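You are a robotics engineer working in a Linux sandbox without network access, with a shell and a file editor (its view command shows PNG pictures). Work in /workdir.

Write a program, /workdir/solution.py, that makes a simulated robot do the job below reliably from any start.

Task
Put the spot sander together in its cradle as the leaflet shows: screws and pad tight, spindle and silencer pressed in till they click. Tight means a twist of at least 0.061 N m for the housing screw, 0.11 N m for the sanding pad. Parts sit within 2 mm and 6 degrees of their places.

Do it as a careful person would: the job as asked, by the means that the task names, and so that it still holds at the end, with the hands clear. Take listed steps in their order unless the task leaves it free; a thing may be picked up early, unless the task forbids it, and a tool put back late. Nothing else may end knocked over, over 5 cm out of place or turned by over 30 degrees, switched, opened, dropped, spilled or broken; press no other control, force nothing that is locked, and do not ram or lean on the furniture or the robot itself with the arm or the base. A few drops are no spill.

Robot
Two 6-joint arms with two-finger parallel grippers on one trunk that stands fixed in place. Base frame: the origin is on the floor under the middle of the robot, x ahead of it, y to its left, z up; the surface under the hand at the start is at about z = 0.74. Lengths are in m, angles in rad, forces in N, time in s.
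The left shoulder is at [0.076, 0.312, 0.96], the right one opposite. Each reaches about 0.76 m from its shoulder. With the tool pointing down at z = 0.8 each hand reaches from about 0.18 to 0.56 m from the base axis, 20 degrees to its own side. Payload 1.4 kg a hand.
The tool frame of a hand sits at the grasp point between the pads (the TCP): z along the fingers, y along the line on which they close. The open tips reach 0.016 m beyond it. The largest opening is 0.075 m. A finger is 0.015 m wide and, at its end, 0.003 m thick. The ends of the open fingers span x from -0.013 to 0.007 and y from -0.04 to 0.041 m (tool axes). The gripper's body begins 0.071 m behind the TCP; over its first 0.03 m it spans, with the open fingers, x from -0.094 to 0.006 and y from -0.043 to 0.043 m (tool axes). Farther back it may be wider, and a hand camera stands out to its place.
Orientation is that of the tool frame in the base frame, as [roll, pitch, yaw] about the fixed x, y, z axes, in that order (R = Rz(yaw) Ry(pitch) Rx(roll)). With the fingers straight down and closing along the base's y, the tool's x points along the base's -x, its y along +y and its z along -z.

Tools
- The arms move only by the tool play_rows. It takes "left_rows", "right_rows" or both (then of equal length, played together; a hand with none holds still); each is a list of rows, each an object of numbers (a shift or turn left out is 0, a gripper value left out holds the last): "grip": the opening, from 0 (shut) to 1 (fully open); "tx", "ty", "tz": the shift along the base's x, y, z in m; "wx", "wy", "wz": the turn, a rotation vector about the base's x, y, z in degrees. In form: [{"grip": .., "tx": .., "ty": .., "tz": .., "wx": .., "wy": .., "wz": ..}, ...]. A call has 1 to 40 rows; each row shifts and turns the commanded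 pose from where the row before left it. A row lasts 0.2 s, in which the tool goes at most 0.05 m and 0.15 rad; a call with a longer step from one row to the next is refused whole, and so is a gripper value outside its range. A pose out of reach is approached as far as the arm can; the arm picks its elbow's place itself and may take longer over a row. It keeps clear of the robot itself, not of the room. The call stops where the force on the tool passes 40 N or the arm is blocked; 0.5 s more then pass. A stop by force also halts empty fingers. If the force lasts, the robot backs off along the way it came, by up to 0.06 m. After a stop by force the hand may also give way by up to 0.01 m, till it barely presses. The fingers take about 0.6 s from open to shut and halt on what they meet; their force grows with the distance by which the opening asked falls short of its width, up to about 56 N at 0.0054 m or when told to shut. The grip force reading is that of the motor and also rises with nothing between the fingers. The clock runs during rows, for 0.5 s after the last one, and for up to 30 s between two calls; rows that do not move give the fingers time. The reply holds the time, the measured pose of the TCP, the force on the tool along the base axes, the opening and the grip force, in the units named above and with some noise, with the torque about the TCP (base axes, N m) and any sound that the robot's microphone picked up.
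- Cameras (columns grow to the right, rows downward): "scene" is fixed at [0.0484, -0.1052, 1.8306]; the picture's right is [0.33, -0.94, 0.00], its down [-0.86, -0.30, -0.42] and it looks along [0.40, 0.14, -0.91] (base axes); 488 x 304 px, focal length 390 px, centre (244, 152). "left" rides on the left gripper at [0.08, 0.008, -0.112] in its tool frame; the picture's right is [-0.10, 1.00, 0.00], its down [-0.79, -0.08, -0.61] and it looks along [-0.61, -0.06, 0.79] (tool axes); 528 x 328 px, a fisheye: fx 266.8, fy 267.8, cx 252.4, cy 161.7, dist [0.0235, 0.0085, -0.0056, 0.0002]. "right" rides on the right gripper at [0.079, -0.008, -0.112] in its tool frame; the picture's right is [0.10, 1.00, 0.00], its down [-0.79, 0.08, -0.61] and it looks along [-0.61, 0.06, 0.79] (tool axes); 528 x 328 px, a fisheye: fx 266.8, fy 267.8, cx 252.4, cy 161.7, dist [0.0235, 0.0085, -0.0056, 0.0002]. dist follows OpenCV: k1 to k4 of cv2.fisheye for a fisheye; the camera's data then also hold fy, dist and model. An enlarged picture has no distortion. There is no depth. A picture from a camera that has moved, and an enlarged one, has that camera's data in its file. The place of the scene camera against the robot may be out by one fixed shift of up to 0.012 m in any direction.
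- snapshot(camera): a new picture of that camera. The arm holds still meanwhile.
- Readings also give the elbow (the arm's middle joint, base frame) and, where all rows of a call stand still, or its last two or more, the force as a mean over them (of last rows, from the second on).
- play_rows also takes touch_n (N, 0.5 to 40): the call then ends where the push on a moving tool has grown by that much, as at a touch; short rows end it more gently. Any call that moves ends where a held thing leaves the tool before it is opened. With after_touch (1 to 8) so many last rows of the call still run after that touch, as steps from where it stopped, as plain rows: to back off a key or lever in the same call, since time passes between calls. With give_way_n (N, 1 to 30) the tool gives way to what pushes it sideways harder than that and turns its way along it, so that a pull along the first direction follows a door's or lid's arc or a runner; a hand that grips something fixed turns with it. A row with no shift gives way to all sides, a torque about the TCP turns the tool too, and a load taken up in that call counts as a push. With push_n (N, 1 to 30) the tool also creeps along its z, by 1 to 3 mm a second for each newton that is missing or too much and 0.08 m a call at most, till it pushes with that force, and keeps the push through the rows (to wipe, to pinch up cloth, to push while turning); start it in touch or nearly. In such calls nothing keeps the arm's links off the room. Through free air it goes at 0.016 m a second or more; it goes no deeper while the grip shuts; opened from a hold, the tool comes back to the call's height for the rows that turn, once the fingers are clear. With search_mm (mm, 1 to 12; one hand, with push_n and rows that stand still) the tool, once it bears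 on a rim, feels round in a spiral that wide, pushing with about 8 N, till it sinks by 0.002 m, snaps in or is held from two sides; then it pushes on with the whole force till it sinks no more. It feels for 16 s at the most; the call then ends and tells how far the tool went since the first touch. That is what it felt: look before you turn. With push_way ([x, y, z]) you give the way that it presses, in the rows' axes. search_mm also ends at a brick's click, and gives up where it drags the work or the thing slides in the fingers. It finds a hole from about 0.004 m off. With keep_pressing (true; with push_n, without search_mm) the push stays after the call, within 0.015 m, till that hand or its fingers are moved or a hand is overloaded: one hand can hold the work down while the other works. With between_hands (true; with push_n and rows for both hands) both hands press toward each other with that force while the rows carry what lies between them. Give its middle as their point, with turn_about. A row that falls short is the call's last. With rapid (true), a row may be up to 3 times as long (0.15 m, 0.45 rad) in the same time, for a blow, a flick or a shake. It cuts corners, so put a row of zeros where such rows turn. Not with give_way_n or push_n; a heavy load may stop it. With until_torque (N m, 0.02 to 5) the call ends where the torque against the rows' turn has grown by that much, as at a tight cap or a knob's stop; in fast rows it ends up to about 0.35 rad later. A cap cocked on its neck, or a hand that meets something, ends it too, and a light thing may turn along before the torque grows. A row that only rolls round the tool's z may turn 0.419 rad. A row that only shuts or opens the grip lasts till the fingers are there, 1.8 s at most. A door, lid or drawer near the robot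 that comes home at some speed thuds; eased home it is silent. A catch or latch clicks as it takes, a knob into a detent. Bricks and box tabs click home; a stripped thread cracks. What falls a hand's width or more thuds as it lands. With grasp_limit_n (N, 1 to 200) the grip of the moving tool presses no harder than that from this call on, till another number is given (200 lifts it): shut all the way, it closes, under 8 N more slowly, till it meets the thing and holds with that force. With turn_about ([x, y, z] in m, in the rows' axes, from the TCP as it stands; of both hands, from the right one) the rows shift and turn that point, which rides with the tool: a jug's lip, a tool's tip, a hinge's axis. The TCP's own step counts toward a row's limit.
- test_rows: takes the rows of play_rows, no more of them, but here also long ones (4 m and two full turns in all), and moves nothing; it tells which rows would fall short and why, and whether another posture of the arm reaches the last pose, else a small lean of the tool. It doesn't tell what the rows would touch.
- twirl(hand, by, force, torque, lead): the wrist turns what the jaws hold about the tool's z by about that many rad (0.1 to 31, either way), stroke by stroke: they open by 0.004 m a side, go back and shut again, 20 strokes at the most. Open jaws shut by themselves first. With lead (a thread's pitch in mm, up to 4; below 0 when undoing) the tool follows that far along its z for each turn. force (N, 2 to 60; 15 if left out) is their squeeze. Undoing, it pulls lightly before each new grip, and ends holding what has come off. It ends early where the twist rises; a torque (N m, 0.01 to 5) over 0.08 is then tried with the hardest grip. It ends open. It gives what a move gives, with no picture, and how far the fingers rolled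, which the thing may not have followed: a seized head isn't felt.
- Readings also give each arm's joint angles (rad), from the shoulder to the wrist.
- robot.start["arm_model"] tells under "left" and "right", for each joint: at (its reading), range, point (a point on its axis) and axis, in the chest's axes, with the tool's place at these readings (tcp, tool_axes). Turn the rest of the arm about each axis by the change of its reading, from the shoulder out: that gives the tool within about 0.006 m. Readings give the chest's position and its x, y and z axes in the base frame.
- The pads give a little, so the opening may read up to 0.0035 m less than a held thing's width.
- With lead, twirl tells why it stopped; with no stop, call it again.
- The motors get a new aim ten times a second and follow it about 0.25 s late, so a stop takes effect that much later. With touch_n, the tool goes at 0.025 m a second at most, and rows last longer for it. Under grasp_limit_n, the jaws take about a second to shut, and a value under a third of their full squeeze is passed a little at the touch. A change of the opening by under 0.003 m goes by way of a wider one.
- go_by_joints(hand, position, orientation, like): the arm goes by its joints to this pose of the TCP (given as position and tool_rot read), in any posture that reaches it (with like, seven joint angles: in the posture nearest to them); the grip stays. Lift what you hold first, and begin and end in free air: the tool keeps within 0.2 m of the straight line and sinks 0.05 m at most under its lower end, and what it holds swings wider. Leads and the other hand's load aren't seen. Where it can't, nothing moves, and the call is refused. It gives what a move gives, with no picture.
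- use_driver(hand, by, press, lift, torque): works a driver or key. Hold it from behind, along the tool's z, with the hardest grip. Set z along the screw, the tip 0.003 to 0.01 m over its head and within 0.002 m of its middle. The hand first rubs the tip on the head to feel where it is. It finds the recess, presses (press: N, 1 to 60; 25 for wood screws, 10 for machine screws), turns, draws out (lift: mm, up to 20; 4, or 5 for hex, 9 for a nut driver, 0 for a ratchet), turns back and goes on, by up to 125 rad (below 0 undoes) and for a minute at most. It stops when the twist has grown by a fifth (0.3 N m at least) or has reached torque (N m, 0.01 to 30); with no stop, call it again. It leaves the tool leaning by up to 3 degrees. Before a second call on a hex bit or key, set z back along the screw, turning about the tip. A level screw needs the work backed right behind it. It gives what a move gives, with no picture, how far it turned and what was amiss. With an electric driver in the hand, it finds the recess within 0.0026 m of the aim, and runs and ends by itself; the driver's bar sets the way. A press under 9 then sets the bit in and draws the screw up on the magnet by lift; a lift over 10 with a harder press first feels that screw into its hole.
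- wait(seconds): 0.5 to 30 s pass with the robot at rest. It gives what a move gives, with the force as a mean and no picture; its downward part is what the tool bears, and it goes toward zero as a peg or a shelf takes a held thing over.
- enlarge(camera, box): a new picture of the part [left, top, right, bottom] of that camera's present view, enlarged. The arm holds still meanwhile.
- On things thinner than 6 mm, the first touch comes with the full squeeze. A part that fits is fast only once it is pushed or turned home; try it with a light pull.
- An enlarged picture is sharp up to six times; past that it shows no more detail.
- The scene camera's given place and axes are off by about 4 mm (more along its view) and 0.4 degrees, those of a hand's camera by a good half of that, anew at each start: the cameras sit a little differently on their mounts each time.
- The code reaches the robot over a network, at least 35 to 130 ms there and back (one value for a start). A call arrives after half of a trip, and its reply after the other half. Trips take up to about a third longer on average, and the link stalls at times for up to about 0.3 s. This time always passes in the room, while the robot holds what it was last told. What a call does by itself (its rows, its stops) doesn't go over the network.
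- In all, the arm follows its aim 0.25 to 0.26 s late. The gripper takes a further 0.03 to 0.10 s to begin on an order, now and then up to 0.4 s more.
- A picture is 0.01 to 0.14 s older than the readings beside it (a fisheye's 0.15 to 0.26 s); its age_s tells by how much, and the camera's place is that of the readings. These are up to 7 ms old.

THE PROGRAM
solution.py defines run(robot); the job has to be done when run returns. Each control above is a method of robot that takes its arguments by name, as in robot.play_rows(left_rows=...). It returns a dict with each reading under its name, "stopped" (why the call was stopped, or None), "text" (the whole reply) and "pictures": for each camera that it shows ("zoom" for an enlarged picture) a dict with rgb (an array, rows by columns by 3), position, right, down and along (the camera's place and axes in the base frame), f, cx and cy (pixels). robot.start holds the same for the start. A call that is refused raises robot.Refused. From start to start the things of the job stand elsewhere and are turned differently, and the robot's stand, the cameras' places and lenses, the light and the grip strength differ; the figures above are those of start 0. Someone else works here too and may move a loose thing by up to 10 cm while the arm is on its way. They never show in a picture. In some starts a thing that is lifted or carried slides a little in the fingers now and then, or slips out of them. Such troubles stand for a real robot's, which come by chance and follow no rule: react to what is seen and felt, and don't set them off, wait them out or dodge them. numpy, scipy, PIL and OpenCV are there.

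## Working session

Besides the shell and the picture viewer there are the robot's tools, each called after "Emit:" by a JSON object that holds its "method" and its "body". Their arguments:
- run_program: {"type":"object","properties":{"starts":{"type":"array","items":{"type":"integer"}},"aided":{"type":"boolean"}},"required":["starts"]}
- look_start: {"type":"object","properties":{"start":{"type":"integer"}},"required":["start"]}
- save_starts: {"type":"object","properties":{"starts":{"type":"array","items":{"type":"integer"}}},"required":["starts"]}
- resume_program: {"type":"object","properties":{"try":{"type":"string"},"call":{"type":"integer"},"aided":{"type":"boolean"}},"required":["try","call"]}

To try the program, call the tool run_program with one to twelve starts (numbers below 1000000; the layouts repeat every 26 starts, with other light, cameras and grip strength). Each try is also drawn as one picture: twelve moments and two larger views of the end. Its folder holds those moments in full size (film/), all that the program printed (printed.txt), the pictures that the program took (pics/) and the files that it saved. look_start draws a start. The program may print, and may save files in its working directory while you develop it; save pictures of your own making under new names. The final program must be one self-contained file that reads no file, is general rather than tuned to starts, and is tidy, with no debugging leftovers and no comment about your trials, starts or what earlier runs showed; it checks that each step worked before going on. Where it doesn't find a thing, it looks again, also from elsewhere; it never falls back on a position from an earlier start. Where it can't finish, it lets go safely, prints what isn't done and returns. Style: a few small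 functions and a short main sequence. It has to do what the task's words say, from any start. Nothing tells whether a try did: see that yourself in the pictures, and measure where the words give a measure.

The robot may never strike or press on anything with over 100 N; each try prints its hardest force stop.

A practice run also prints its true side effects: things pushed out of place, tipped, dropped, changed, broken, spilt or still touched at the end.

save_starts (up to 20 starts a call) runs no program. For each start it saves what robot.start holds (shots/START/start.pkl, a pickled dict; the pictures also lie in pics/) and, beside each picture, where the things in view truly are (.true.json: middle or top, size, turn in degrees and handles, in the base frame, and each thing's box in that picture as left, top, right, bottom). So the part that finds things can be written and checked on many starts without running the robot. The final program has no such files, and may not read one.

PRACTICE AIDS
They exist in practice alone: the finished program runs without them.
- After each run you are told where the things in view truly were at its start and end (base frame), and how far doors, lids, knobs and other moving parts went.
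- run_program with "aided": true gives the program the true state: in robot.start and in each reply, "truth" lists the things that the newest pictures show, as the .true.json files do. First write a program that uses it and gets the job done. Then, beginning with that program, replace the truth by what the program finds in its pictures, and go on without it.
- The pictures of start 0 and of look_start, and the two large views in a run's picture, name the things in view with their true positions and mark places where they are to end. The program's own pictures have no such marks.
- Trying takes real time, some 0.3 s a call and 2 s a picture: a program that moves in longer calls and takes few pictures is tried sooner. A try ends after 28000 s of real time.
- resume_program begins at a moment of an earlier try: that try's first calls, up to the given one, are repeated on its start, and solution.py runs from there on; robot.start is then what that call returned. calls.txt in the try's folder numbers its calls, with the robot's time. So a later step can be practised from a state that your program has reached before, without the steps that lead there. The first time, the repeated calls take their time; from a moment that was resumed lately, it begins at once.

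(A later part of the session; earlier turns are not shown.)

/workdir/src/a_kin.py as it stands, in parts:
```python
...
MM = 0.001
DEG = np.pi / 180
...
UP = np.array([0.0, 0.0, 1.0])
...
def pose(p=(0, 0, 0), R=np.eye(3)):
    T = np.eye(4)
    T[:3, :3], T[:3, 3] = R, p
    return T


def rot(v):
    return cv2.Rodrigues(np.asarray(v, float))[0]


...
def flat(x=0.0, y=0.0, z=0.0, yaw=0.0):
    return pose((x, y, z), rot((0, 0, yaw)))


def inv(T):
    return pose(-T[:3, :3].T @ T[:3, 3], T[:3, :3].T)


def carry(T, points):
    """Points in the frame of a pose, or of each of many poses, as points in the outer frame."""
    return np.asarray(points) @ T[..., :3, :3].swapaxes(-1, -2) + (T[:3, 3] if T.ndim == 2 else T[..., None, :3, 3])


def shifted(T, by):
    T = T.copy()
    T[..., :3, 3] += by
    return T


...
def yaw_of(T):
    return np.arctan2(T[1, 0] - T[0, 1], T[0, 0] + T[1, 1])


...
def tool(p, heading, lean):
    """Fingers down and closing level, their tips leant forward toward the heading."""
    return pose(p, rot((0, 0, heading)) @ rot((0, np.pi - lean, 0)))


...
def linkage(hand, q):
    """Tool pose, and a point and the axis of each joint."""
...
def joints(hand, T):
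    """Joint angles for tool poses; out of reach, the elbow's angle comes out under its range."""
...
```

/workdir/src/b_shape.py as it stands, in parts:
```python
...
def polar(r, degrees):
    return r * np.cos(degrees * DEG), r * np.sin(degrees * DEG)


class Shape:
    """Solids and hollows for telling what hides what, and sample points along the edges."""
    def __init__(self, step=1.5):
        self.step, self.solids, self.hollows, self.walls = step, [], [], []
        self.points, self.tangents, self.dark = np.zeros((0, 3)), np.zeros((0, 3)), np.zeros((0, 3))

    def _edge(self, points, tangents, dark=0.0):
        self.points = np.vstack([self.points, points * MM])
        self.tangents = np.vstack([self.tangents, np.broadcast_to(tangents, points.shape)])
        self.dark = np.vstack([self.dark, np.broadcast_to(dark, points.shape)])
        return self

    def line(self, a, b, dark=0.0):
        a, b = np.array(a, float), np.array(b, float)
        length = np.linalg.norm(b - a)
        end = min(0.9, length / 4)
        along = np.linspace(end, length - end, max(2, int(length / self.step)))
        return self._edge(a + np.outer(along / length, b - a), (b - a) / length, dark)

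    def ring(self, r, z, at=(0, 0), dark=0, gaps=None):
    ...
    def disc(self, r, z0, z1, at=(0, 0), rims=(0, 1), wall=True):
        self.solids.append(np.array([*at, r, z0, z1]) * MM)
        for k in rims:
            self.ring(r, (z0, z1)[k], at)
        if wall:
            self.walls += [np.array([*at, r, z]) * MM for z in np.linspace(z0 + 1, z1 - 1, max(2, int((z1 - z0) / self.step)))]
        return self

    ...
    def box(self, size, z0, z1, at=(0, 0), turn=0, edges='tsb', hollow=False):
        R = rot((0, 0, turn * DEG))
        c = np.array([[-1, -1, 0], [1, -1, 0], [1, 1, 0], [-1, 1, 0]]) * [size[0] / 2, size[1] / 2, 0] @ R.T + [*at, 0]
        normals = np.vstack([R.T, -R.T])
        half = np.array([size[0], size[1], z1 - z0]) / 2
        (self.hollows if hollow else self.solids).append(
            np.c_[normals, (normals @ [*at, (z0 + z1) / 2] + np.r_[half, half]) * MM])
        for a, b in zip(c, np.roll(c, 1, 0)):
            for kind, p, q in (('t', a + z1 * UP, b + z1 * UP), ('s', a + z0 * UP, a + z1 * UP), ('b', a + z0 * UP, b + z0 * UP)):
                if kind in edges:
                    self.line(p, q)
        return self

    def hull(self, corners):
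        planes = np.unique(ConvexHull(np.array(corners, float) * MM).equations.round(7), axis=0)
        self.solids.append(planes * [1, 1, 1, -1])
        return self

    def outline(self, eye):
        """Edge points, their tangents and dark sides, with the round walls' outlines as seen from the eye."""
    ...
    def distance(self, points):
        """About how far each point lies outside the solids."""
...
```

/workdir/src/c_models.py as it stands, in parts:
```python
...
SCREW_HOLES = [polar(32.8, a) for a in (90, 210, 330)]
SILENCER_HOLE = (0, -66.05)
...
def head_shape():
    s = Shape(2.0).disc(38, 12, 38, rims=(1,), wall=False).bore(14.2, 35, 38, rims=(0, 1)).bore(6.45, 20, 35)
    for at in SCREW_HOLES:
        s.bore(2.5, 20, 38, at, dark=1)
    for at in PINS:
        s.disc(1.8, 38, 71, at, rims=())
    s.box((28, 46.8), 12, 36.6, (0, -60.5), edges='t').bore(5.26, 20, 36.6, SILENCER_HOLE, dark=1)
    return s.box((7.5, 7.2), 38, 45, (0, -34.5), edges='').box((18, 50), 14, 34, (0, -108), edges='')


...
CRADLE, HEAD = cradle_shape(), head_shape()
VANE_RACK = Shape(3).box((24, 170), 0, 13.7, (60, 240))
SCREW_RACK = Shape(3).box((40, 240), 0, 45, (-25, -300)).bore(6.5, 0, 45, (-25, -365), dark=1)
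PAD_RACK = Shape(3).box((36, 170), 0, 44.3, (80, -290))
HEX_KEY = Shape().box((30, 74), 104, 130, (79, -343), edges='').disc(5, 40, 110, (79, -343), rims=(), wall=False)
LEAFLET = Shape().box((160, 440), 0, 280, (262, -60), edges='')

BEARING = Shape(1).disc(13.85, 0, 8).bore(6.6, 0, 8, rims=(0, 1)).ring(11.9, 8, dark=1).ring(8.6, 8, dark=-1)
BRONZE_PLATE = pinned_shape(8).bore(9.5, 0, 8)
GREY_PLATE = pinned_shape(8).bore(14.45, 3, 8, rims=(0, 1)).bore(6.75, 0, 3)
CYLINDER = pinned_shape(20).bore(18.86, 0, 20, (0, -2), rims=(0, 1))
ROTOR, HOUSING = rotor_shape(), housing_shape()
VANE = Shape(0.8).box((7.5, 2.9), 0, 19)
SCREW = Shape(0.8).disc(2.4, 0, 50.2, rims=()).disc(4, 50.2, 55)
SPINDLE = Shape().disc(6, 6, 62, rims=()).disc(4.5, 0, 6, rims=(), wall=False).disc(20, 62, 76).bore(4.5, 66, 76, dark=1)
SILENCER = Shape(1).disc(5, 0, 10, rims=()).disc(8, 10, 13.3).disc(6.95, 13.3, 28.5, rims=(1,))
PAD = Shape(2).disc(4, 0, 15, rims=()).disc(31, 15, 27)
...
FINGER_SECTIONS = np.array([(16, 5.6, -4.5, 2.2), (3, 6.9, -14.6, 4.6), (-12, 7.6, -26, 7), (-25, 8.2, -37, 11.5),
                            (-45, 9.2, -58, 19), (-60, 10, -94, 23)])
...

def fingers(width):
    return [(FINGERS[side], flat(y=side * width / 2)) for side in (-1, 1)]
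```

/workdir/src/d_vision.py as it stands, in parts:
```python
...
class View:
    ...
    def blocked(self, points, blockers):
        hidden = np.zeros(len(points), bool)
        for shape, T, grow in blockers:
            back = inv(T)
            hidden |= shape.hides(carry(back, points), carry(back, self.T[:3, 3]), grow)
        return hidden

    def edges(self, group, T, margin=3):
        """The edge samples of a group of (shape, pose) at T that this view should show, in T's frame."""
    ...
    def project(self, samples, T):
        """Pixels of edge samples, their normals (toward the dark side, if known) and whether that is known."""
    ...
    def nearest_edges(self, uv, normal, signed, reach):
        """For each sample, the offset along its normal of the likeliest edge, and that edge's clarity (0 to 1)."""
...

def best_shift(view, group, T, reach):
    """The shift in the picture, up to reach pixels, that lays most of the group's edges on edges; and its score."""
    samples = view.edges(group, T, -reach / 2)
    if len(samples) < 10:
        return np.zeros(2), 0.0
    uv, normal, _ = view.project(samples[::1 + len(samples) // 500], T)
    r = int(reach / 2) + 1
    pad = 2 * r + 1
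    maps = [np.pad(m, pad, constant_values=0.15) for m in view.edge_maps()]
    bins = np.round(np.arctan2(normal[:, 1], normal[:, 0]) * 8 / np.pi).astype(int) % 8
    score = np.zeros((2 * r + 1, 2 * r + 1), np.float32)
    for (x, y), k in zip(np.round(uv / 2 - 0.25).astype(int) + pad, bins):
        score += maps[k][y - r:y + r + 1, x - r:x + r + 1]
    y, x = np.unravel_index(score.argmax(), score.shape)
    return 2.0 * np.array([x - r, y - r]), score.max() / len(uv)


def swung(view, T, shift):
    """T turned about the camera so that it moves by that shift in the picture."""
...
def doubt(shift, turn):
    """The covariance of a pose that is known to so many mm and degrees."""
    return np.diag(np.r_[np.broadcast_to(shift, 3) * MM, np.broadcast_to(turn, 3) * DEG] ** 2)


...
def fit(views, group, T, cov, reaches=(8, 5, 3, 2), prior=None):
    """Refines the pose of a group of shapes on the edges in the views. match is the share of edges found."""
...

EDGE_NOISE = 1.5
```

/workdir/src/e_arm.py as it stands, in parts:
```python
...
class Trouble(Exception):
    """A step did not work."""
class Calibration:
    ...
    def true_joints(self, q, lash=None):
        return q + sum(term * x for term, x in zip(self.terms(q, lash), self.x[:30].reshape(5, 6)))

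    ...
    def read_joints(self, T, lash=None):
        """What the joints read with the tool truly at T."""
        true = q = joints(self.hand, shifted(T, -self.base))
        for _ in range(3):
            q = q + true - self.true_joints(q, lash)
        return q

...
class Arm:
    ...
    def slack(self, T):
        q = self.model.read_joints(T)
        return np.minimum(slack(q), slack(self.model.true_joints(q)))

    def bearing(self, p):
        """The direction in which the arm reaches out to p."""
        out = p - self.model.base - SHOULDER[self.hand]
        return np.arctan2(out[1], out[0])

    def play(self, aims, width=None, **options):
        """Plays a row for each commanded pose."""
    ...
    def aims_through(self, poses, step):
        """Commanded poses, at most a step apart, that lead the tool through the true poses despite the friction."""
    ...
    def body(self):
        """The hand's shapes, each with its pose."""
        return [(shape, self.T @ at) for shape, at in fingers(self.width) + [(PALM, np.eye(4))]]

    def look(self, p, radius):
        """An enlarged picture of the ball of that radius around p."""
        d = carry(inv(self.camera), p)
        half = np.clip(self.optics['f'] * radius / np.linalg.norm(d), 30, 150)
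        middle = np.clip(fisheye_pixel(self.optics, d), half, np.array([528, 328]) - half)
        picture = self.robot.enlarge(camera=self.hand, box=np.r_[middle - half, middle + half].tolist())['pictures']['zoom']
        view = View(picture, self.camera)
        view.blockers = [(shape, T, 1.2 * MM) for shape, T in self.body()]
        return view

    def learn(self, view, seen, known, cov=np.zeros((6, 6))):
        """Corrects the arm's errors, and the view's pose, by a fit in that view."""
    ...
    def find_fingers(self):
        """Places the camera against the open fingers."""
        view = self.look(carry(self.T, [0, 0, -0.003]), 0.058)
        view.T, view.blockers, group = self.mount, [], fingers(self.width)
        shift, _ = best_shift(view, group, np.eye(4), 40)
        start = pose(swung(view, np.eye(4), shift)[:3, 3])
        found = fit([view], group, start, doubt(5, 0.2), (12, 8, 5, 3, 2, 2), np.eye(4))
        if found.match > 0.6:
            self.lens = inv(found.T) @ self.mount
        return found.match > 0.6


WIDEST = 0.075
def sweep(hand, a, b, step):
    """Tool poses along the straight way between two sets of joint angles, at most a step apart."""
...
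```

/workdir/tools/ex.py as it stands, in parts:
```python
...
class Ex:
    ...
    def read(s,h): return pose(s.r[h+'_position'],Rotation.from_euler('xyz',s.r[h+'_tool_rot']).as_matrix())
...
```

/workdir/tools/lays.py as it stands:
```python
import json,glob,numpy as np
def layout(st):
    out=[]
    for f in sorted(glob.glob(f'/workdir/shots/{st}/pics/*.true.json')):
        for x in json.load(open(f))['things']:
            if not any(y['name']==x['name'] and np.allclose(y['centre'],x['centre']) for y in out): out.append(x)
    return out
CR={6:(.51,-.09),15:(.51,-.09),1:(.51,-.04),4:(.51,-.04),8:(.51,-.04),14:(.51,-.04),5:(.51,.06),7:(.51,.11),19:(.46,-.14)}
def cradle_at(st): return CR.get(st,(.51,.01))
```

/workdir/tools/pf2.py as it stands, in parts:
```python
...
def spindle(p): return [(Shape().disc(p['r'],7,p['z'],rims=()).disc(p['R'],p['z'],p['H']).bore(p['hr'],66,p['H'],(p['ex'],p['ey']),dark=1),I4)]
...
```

```bash
cd /workdir && python3 - <<'E'
s=open('src/b_shape.py').read()
s=s.replace('''np.zeros((0, 3)), np.zeros((0, 3)), np.zeros((0, 3))
''','''np.zeros((0, 3)), np.zeros((0, 3)), np.zeros((0, 3))
        self.low, self.high = np.full(3, np.inf), np.full(3, -np.inf)

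    def _solid(self, solid, corners):
        self.solids.append(solid)
        self.low, self.high = np.min([self.low, *np.multiply(corners, MM)], 0), np.max([self.high, *np.multiply(corners, MM)], 0)

    @property
    def middle(self):
        return (self.low + self.high) / 2

    @property
    def radius(self):
        return np.hypot((self.high - self.low)[:2].max(), (self.high - self.low)[2]) / 2
''',1)
s=s.replace("        self.solids.append(np.array([*at, r, z0, z1]) * MM)\n","        self._solid(np.array([*at, r, z0, z1]) * MM, [(at[0] - r, at[1] - r, z0), (at[0] + r, at[1] + r, z1)])\n")
s=s.replace('''        (self.hollows if hollow else self.solids).append(
            np.c_[normals, (normals @ [*at, (z0 + z1) / 2] + np.r_[half, half]) * MM])
''','''        planes = np.c_[normals, (normals @ [*at, (z0 + z1) / 2] + np.r_[half, half]) * MM]
        if hollow:
            self.hollows.append(planes)
        else:
            self._solid(planes, np.vstack([c + z0 * UP, c + z1 * UP]))
''')
s=s.replace("        self.solids.append(planes * [1, 1, 1, -1])\n","        self._solid(planes * [1, 1, 1, -1], corners)\n")
open('src/b_shape.py','w').write(s)

s=open('src/c_models.py').read()
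s=s.replace("Shape().box((160, 440), 0, 280, (262, -60), edges='')","Shape().hull([(x, y, z) for x, z in ((180, 0), (270, 285), (350, 0)) for y in (-290, 200)])")
s+='''

def finger_balls():
    """Balls (x, y, z, radius) that fill the finger on the +y side."""
    balls = []
    for z in (15, 13, 10.5, 8, 5, 2, -1, -4, -8, -12, -17, -22, -28, -35, -43, -52):
        front, back, thick = (np.interp(-z, -FINGER_SECTIONS[:, 0], FINGER_SECTIONS[:, k]) for k in (1, 2, 3))
        r = min(thick / 2, 5)
        for y in {r, thick - r}:
            balls += [(x, y, z, r) for x in np.linspace(front - r, back + r, int((front - back) / max(2.2, 1.3 * r)) + 1)]
    return np.array(balls) * MM


FINGER_BALLS = finger_balls()
PALM_BALLS = np.array([(x, y, -68, 12) for x in range(0, -91, -15) for y in range(-48, 49, 16)]
                      + [(x, 0, -122, 10) for x in range(-5, 76, 10)] + [(85, y, -118, 16) for y in (-8, 8)]
                      + [(-44, 0, z, 40) for z in (-110, -140, -170, -200)]) * MM


def hand_balls(width):
    finger = FINGER_BALLS + [0, width / 2, 0, 0]
    return np.vstack([finger, finger * [1, -1, 1, 1], PALM_BALLS])
'''
open('src/c_models.py','w').write(s)

s=open('src/d_vision.py').read()
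s=s.replace(s[s.index("def best_shift"):s.index("    uv, normal, _ = view.project(samples[::1")],'''def best_shifts(view, group, T, reach, count=1):
    """The shifts in the picture, up to reach pixels, that lay most of the group's edges on edges."""
    samples = view.edges(group, T, -reach / 2)
    if len(samples) < 10:
        return [np.zeros(2)]
''')
s=s.replace('''    y, x = np.unravel_index(score.argmax(), score.shape)
    return 2.0 * np.array([x - r, y - r]), score.max() / len(uv)
''','''    peaks = np.argwhere(score == cv2.dilate(score, np.ones((7, 7))))
    return 2.0 * (peaks[np.argsort(-score[tuple(peaks.T)])[:count], ::-1] - r)
''')
s=s.replace('''EDGE_NOISE = 1.5''','''EDGE_NOISE = 1.5


def best_turn(view, group, T, period):
    """T turned about its own z to where the group's holes, slots and marks show best."""
    def score(turned):
        samples = marks[~view.blocked(carry(turned, marks[:, 0]), view.blockers)]
        if len(samples) == 0:
            return 0
        offset, clarity = view.nearest_edges(*view.project(samples, turned), 4)
        return (clarity * np.exp(-0.5 * (offset / 2.5) ** 2)).sum() / (len(samples) + 0.2 * len(marks))
    shape = group[0][0]
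    marks = np.stack([shape.points, shape.tangents, shape.dark], 1)
    marks = marks[shape.dark.any(1) & (np.hypot(*shape.points[:, :2].T) > 7.5 * MM)]
    return max((T @ flat(yaw=a) for a in np.arange(0, period, 1.5 * DEG)), key=score)


def search(view, group, T, cov, reach, period=0, enough=0.8):
    """The best fit of a group within reach (m) of T, at any turn if it has a period."""
    pixels = min(reach * view.f / np.linalg.norm(T[:3, 3] - view.T[:3, 3]), 260)
    best = None
    for shift in best_shifts(view, group, T, pixels, 4):
        start = pose(swung(view, T, shift)[:3, 3], T[:3, :3])
        found = fit([view], group, start, cov, (12, 8, 5, 3, 2))
        for _ in range(2 if period else 0):
            found = fit([view], group, best_turn(view, group, found.T, period), cov, (8, 5, 3, 2))
        if best is None or found.match > best.match:
            best = found
        if best.match > enough:
            break
    return best''')
open('src/d_vision.py','w').write(s)
s=open('src/e_arm.py').read()
s=s.replace('''        shift, _ = best_shift(view, group, np.eye(4), 40)
        start = pose(swung(view, np.eye(4), shift)[:3, 3])
        found = fit([view], group, start, doubt(5, 0.2), (12, 8, 5, 3, 2, 2), np.eye(4))
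''','''        found = search(view, group, np.eye(4), doubt(5, 0.2), 0.009)
''')
open('src/e_arm.py','w').write(s)
E
cat > src/f_plan.py <<'E'


# ---------------------------------------------------------------- parts, and the ways to hold them

LEANS = np.arange(-30, 55, 6) * DEG
HEADINGS = np.arange(0, 360, 4) * DEG


class Part:
    """A part, held across `width` with the fingertips `low` above its foot (mm).

    It looks the same after a turn by `period` (0 if round), and goes `depth` deep into its place.
    """

    def __init__(self, name, shape, width, low, period, goal, depth, T=None, leans=LEANS, headings=HEADINGS, inset=0):
        self.name, self.shape, self.period, self.goal, self.T = name, shape, period * DEG, goal, T
        self.width, self.low, self.depth, self.fitted = width * MM, low * MM, depth * MM, False
        self.grasps = np.array([[self.grasp(heading, lean, inset * MM) for heading in headings] for lean in leans])
        self.group = [(shape, np.eye(4))]

    def grasp(self, heading, lean, inset):
        """The tool's pose in the part's frame: the part's axis crosses the pads near their lowest corner."""
        aside = 2.8 * MM * np.clip(lean / (25 * DEG), -1, 1)
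        height = self.low + (5 * MM - abs(aside)) * abs(np.sin(lean))
        return tool(height * UP, heading, lean) @ flat(-0.55 * MM - aside, 0, inset - 0.016)

    def goals(self):
        """The poses in its place that are as good as each other."""
        return np.array([self.goal @ flat(yaw=a) for a in np.arange(0, 6.28, self.period or 4 * DEG)])

    def balls(self):
        """Balls that fill its round or boxed outline."""
        balls = []
        for s in self.shape.solids:
            r, z0, z1 = s[2:] if s.ndim == 1 else (self.shape.high[0], self.shape.low[2], self.shape.high[2])
            size = min(r, (z1 - z0) / 2, 4 * MM)
            for z in np.linspace(z0 + size, z1 - size, int((z1 - z0) / 0.008) + 1):
                for ring in {r - size, (r - size) / 2}:
                    balls += [(*polar(ring, a), z, size) for a in np.linspace(0, 360, int(ring / MM) + 1, endpoint=False)]
        return np.array(balls)


def clearance(poses, balls, obstacles, most=0.02):
    """For each tool pose, how far the balls stay from the obstacles, up to `most`."""
    points, found = carry(poses, balls[:, :3]), np.full(len(poses), most)
    low, high = points.min(1), points.max(1)
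    for shape, T in obstacles:
        corners = carry(T, np.array(np.meshgrid(*zip(shape.low, shape.high))).reshape(3, -1).T)
        a, b = corners.min(0) - most, corners.max(0) + most
        if ((low < b + 0.04) & (high > a - 0.04)).all(1).any():
            i, j = np.nonzero(((points > a - balls[:, 3:]) & (points < b + balls[:, 3:])).all(2))
            np.minimum.at(found, i, shape.distance(carry(inv(T), points[i, j])) - balls[j, 3])
    return found


def reach_ease(arm, tools, rise):
    """How easily the arm takes these tool poses, and the same a rise higher; minus infinity if it can't."""
    room = np.minimum(arm.slack(tools), arm.slack(shifted(tools, rise * UP)) + 0.02)
    q = arm.model.read_joints(tools)
    camera = carry(tools, [arm.lens[:3, 3]])[..., 0, 2]
    lean = np.arcsin(np.clip(-tools[..., 2, 0], -1, 1))
    ease = np.minimum(room, 0.35) / 0.35 - 0.5 * np.abs(lean - 12 * DEG) - 0.1 * np.abs(q[..., 5])
    return np.where((room > 0.06) & (camera > 0.028) & (np.abs(tools[..., 2, 1]) < 0.12), ease, -np.inf)


def hold_ease(arm, tools, width, rise, obstacles):
    """reach_ease, counting also how much room the hand has there and on its way up."""
    ease = reach_ease(arm, tools, rise)
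    able = ease > -np.inf
    if able.any():
        room = np.min([clearance(shifted(tools[able], up * UP), hand_balls(w), obstacles, 7 * MM)
                       for up, w in ((0, width), (0, width + OPENING), (0.015, width + OPENING), (0.035, width + OPENING))], 0)
        ease[able] += np.where(room > 0.3 * MM, 1.5 * np.sqrt(np.maximum(room, 0) / (7 * MM)) - 1.5, -np.inf)
    return ease


OPENING = 9 * MM


def any_turn(part, ease):
    """For each grasp, the best ease among the turns that leave the part looking the same."""
    steps = round(part.period / (2 * np.pi) * ease.shape[1]) or 1
    return np.max([np.roll(ease, k, 1) for k in range(0, ease.shape[1], steps)], 0)


def both(a, b):
    return np.minimum(a, b) + 0.2 * np.maximum(np.maximum(a, b), -9)


# ---------------------------------------------------------------- ways through the air

def raised(arm, T, height):
    """T lifted to that height, and drawn in toward the shoulder as far as the reach demands."""
    a = arm.bearing(T[:3, 3])
    poses = np.array([shifted(T, [-k * np.cos(a), -k * np.sin(a), height - T[2, 3]]) for k in np.arange(0, 0.2, 0.004)])
    room = arm.slack(poses)
    return poses[np.argmax(np.minimum(room, 0.04))]


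def climb(arm, T, height):
    return [raised(arm, T, z) for z in np.linspace(T[2, 3], height, max(int((height - T[2, 3]) / 0.02 + 1.9), 0))[1:]]


def route(arm, goal, balls, obstacles):
    """The lowest way to the goal that keeps clear: the poses of its climb, and those of its descent."""
    best = (-np.inf, [], [goal])
    for height in (0, 0.07, 0.1, 0.13, 0.16, 0.19, 0.23):
        up, down = climb(arm, arm.T, height), climb(arm, goal, height)[::-1] + [goal]
        q = joints(arm.hand, shifted(np.array([arm.T] + up + down), -arm.model.base))
        poses = shifted(np.array([T for a, b in zip(q, q[1:]) for T in sweep(arm.hand, a, b, 0.012)]), arm.model.base)
        poses = np.array([arm.T, *poses])
        room = clearance(poses, balls, obstacles)
        room = np.minimum(room, (carry(poses, balls[:, :3])[..., 2] - balls[:, 3]).min(1))
        gone = np.r_[0, np.cumsum(np.linalg.norm(np.diff(poses[:, :3, 3], axis=0), axis=1))]
        need = np.minimum(np.minimum(room[0] + 0.12 * gone, room[-1] + 0.12 * (gone[-1] - gone)) - 2.5 * MM, 0.015)
        best = max(best, ((room - need).min() - 0.002 * height, up, down), key=lambda way: way[0])
        if (room >= need).all():
            return up, down
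    return best[1:]
E
cat > src/g_bench.py <<'E'


# ---------------------------------------------------------------- the bench with its parts, and both arms

def at(x, y, z, degrees=0):
    return flat(x * MM, y * MM, z * MM, degrees * DEG)


FIXTURES = [(shape, np.eye(4)) for shape in (CRADLE, HEAD, VANE_RACK, SCREW_RACK, PAD_RACK, HEX_KEY, LEAFLET)]


class Bench:
    def __init__(self, robot, origin):
        self.robot = robot
        self.arms = [Arm(robot, hand, -origin) for hand in ('left', 'right')]
        self.bearings = [Part('bearing', BEARING, 28, 2.8, 0, at(0, 0, z), depth) for z, depth in ((35, 3), (69, 5))]
        self.bronze = Part('bronze plate', BRONZE_PLATE, 56, 0.5, 360, at(0, 0, 38), 34)
        self.rotor = Part('rotor', ROTOR, 32, 12, 72, at(0, 0, 44, -90), 2)
        self.cylinder = Part('cylinder', CYLINDER, 56, 8, 360, at(0, 0, 46), 26)
        self.vanes = [Part('vane', VANE, 2.9, 11.5, 180, None, 20, at(60, 172 + 34 * k, 7), headings=(0, np.pi)) for k in range(5)]
        self.grey = Part('grey plate', GREY_PLATE, 56, 0.5, 360, at(0, 0, 66), 6)
        self.housing = Part('housing', HOUSING, 36, 45, 360, at(0, 0, 38), 39)
        self.screws = [Part('screw', SCREW, 8, 48.5, 0, at(*hole, 37.8), 44, at(-25, -200 - 32 * k, 9)) for k, hole in enumerate(SCREW_HOLES)]
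        self.spindle = Part('spindle', SPINDLE, 40, 68, 0, at(0, 0, 32), 62, leans=np.arange(-30, 115, 6) * DEG, inset=5)
        self.silencer = Part('silencer', SILENCER, 13.9, 18, 0, at(*SILENCER_HOLE, 26.6), 10, at(-25, -302, 36))
        self.pad = Part('pad', PAD, 62, 17, 0, at(0, 0, 99), 8, at(80, -245, 36))
        self.parts = [*self.bearings, self.bronze, self.rotor, self.cylinder, *self.vanes, self.grey, self.housing,
                      *self.screws, self.spindle, self.silencer, self.pad]

    def other(self, arm):
        return self.arms[arm is self.arms[0]]

    def obstacles(self, *left_out):
        held = [arm.held for arm in self.arms]
        return FIXTURES + [(p.shape, p.T) for p in self.parts if p.T is not None and p not in (*left_out, *held)]

    def sander(self):
        """The cradle and what is fitted in it so far."""
        return FIXTURES[:2] + [(p.shape, p.T) for p in self.parts if p.fitted]

    def travel(self, arm, goal, width=None):
        balls = hand_balls(max(arm.width, width or 0))
        if arm.held:
            own = arm.held.balls()
            balls = np.vstack([balls, np.c_[carry(arm.in_hand, own[:, :3]), own[:, 3]]])
        up, down = route(arm, goal, balls, self.obstacles() + self.other(arm).limbs())
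        aims = arm.aims_through(up + up[-1:] + down[:1] * 2 + down[1:], 0.04)
        reply = arm.play(aims + aims[-1:], width)
        if reply['stopped']:
            raise Trouble(f"the {arm.hand} arm was stopped on its way")

    def park(self, arm):
        side = 1 if arm.hand == 'left' else -1
        self.travel(arm, tool(np.array([0.29, 0.35 * side, 0.94]) + arm.model.base, 0.2 * side, 10 * DEG))

    def look(self, arm, p, radius, *subjects):
        """A view in which all but the subjects block the sight."""
        view = arm.look(p, radius)
        things = self.obstacles() + self.other(arm).body()
        things += [(a.held.shape, a.T @ a.in_hand) for a in self.arms if a.held]
        view.blockers += [(shape, T, 1.5 * MM) for shape, T in things if not any(shape is s and np.allclose(T, at) for s, at in subjects)]
        return view

    def viewpoint(self, arm, p, distance, offset=0.0, lean=10 * DEG):
        """The tool pose nearest to that lean from which the camera has p in sight, clear of the fingers."""
        for lean in np.arange(lean, 60 * DEG, 4 * DEG):
            T = tool((0, 0, 0), arm.bearing(p) + offset, lean)
            T = shifted(T, p - carry(T @ arm.lens, [0, -distance * np.sin(12 * DEG), distance * np.cos(12 * DEG)]))
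            while clearance(T[None], hand_balls(WIDEST), self.obstacles())[0] < 0.015 or T[2, 3] < 0.04:
                T = shifted(T, 0.01 * UP)
            if arm.slack(T) > 0.1:
                break
        return T

    def sight(self, arm, reach=0.006, radius=0.075):
        """Corrects the arm by a look at the sander; returns the view if the sander showed in it."""
        group = self.sander()
        view = self.look(arm, np.array([0, -0.005, 0.04]), radius, *group)
        found = search(view, group, np.eye(4), doubt(10, 3), reach, enough=0.7)
        if found.match < 0.5:
            return None
        arm.learn(view, found, np.eye(4))
        return view

    def locate(self, arm, part, reach, turned):
        """Finds a part that stands on the table within reach of where it was; tells whether it showed."""
        view = self.look(arm, carry(part.T, part.shape.middle), part.shape.radius + reach + 0.006, (part.shape, part.T))
        found = search(view, part.group, part.T, doubt(10, (3, 3, 10)), reach + 0.002, part.period if turned else 0)
        if found.match < 0.55:
            return False
        level = flat(*found.T[:2, 3], 0, yaw_of(found.T))
        part.T = arm.learn(view, found, level, doubt((100, 100, 0.2), (0.2, 0.2, 90)))
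        return True

    def goal_ease(self, arm, part):
        return any_turn(part, hold_ease(arm, part.goal @ part.grasps, part.width, part.depth + 0.008, self.obstacles(part)))

    def pick_ease(self, arm, part):
        return hold_ease(arm, part.T @ part.grasps, part.width, 0.02, self.obstacles(part))
E
python3 - <<'E'
s=open('/workdir/src/e_arm.py').read()
s=s.replace('''    def look(self, p, radius):''','''    def limbs(self):
        """The whole arm as obstacles to the other."""
        _, points, _ = linkage(self.hand, self.model.true_joints(self.q))
        line = [a + (b - a) * k for a, b in ((points[2], points[3]), (points[3], points[4])) for k in (0, 0.25, 0.5, 0.75)]
        return self.body() + [(CAMERA, self.T)] + [(LINK, pose(p + self.model.base)) for p in line]

    def look(self, p, radius):''')
open('/workdir/src/e_arm.py','w').write(s)
s=open('/workdir/src/c_models.py').read()
s=s.replace('''

def fingers(width)''','''CAMERA = Shape().box((110, 40), -136, -102, (48, 0), edges='')
LINK = Shape().disc(55, -50, 50)


def fingers(width)''').replace("wall=False)\n\nCAMERA","wall=False)\nCAMERA")
open('/workdir/src/c_models.py','w').write(s)
E
cat > tools/sim.py <<'E'
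exec(open('/workdir/tools/lib.py').read())
from lays import *
class Fake:
    def __init__(s,st): s.start=pickle.load(open(f'/workdir/shots/{st}/start.pkl','rb'))
def fake_bench(st):
    C=np.array([*cradle_at(st),.74]);b=Bench(Fake(st),C);k=0
    nm={'bronze end plate':b.bronze,'slotted rotor':b.rotor,'motor cylinder':b.cylinder,'grey end plate':b.grey,'motor housing':b.housing}
    for x in layout(st):
        p=np.array(x['centre'])-C
        if x['name'] in nm: nm[x['name']].T=flat(p[0],p[1],0,(x['yaw']+(0 if 'rotor' in x['name'] else 90))*DEG)
        if x['name']=='ball bearing': b.bearings[k].T=flat(p[0],p[1]);k+=1
        if x['name']=='sander spindle': b.spindle.T=flat(*p,(x['yaw']+90)*DEG)@pose(R=rot((0,76.2*DEG,0)))@flat(0,0,-.038)
    return b
E
cat > tools/t2.py <<'E'
exec(open('/workdir/tools/sim.py').read())
print(len(hand_balls(.05)))
for st in range(0,20):
    b=fake_bench(st);o=f'{st:2d}';t=time.time()
    for p in(b.bearings[0],b.bronze,b.rotor,b.cylinder,b.grey,b.bearings[1],b.housing):
        R=[]
        for a in b.arms:
            g=b.goal_ease(a,p);k=b.pick_ease(a,p);s=both(g,k);R.append((s.max(),k.max(),g.max(),LEANS[np.unravel_index(s.argmax(),s.shape)[0]]/DEG))
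        R=np.array(R);i=R[:,0].argmax()
        o+=f" | {p.name[:3]} {'LR'[i]}{R[i,0]:.1f}@{R[i,3]:.0f}" if R[i,0]>-9 else f" | {p.name[:3]} pick{R[:,1].max():.1f} goal{R[:,2].max():.1f}"
        p.T=p.goal;p.fitted=True
    print(o,round(time.time()-t))
E
python3 tools/t2.py
```

```text
418
 0 | bea pick1.0 goal-inf | bro L0.0@18 | rot L1.0@24 | cyl L0.9@36 | gre R0.1@24 | bea pick1.0 goal-inf | hou pick0.9 goal0.9 3
 1 | bea pick1.0 goal-inf | bro R0.0@24 | rot L1.0@24 | cyl R0.2@-12 | gre R0.2@12 | bea pick0.9 goal-inf | hou R1.1@18 3
 2 | bea pick1.0 goal-inf | bro L0.0@18 | rot L1.1@18 | cyl L1.1@18 | gre R0.1@24 | bea pick1.0 goal-inf | hou R0.2@-30 4
 3 | bea pick1.0 goal-inf | bro L-0.1@36 | rot L0.9@30 | cyl L0.9@24 | gre L0.2@18 | bea pick1.0 goal-inf | hou R1.0@24 3
 4 | bea pick1.0 goal-inf | bro R0.0@18 | rot R1.0@24 | cyl L0.9@30 | gre R-0.4@12 | bea pick0.9 goal-inf | hou R0.9@18 3
 5 | bea pick1.0 goal-inf | bro pick0.8 goal-0.1 | rot L1.0@18 | cyl L1.1@12 | gre L0.1@12 | bea pick1.0 goal-inf | hou R1.0@30 3
 6 | bea pick1.0 goal-inf | bro L-0.1@36 | rot R1.0@24 | cyl R0.8@36 | gre R0.1@12 | bea pick1.0 goal-inf | hou R1.1@12 3
 7 | bea pick1.0 goal-inf | bro L-0.0@12 | rot L1.2@12 | cyl L1.2@12 | gre L0.3@12 | bea pick0.8 goal-inf | hou pick1.0 goal1.0 3
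 8 | bea pick0.9 goal-inf | bro L-0.0@24 | rot L1.0@24 | cyl L0.9@24 | gre R0.2@12 | bea pick1.0 goal-inf | hou R0.8@30 3
 9 | bea pick1.0 goal-inf | bro L-0.4@48 | rot L1.1@18 | cyl L1.0@18 | gre L0.2@18 | bea pick0.9 goal-inf | hou R0.2@-30 3
10 | bea pick1.0 goal-inf | bro L0.0@18 | rot L1.1@18 | cyl L1.1@18 | gre R0.2@18 | bea pick1.0 goal-inf | hou R0.8@30 3
11 | bea pick1.0 goal-inf | bro L-0.1@24 | rot L1.1@18 | cyl pick-inf goal0.9 | gre R0.0@30 | bea pick1.0 goal-inf | hou R1.0@24 3
12 | bea pick0.9 goal-inf | bro L-0.0@18 | rot L1.1@18 | cyl L1.1@18 | gre R0.0@24 | bea pick1.0 goal-inf | hou R1.0@24 3
13 | bea pick1.0 goal-inf | bro L-0.1@18 | rot L1.0@24 | cyl L0.2@-24 | gre R-0.2@30 | bea pick1.0 goal-inf | hou R1.0@24 3
14 | bea pick1.0 goal-inf | bro L0.0@24 | rot R1.2@12 | cyl R0.9@30 | gre R0.1@18 | bea pick1.0 goal-inf | hou R1.0@18 4
15 | bea pick1.0 goal-inf | bro R-0.0@12 | rot R0.9@30 | cyl R0.5@12 | gre R0.0@12 | bea pick1.0 goal-inf | hou R1.0@18 4
16 | bea pick1.0 goal-inf | bro L0.0@18 | rot R0.9@36 | cyl L1.0@18 | gre R0.1@24 | bea pick1.0 goal-inf | hou L1.1@24 3
17 | bea pick1.0 goal-inf | bro L0.0@18 | rot L1.1@18 | cyl R1.0@24 | gre R-0.4@24 | bea pick1.0 goal-inf | hou pick1.0 goal0.9 4
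18 | bea pick1.0 goal-inf | bro L-0.2@30 | rot L1.1@18 | cyl L1.0@18 | gre R0.2@18 | bea pick1.0 goal-inf | hou R1.0@24 3
19 | bea pick1.0 goal-inf | bro R0.0@24 | rot R1.2@12 | cyl L0.9@30 | gre R0.3@12 | bea pick1.0 goal-inf | hou R1.1@12 4
```

```bash
cd /workdir; ls; ls src tools runs; wc -l src/*
```

```text
pics
runs
shots
solution.py
src
start0
tools
v
runs:
002_start0
003_start0
004_start0
004_start1
004_start10
004_start3
005_start0
005_start10
006_start0
006_start10
007_start0
008_start0
008_start1

src:
a_kin.py
b_shape.py
c_models.py
d_vision.py
e_arm.py
f_plan.py
g_bench.py

tools:
an1.py
an2.py
an3.py
an4.py
an5.py
an6.py
an7.py
bp.py
cr.py
dev.py
e2.py
e3.py
e4.py
ex.py
ff.py
ff2.py
kin0.py
lay.py
lay2.py
lays.py
lib.py
mk.sh
mont.py
pf.py
pf2.py
sim.py
t1.py
t2.py
v1.py
x1.py
x2.py
  132 src/a_kin.py
  138 src/b_shape.py
  129 src/c_models.py
  190 src/d_vision.py
  213 src/e_arm.py
  119 src/f_plan.py
   99 src/g_bench.py
 1020 total
```

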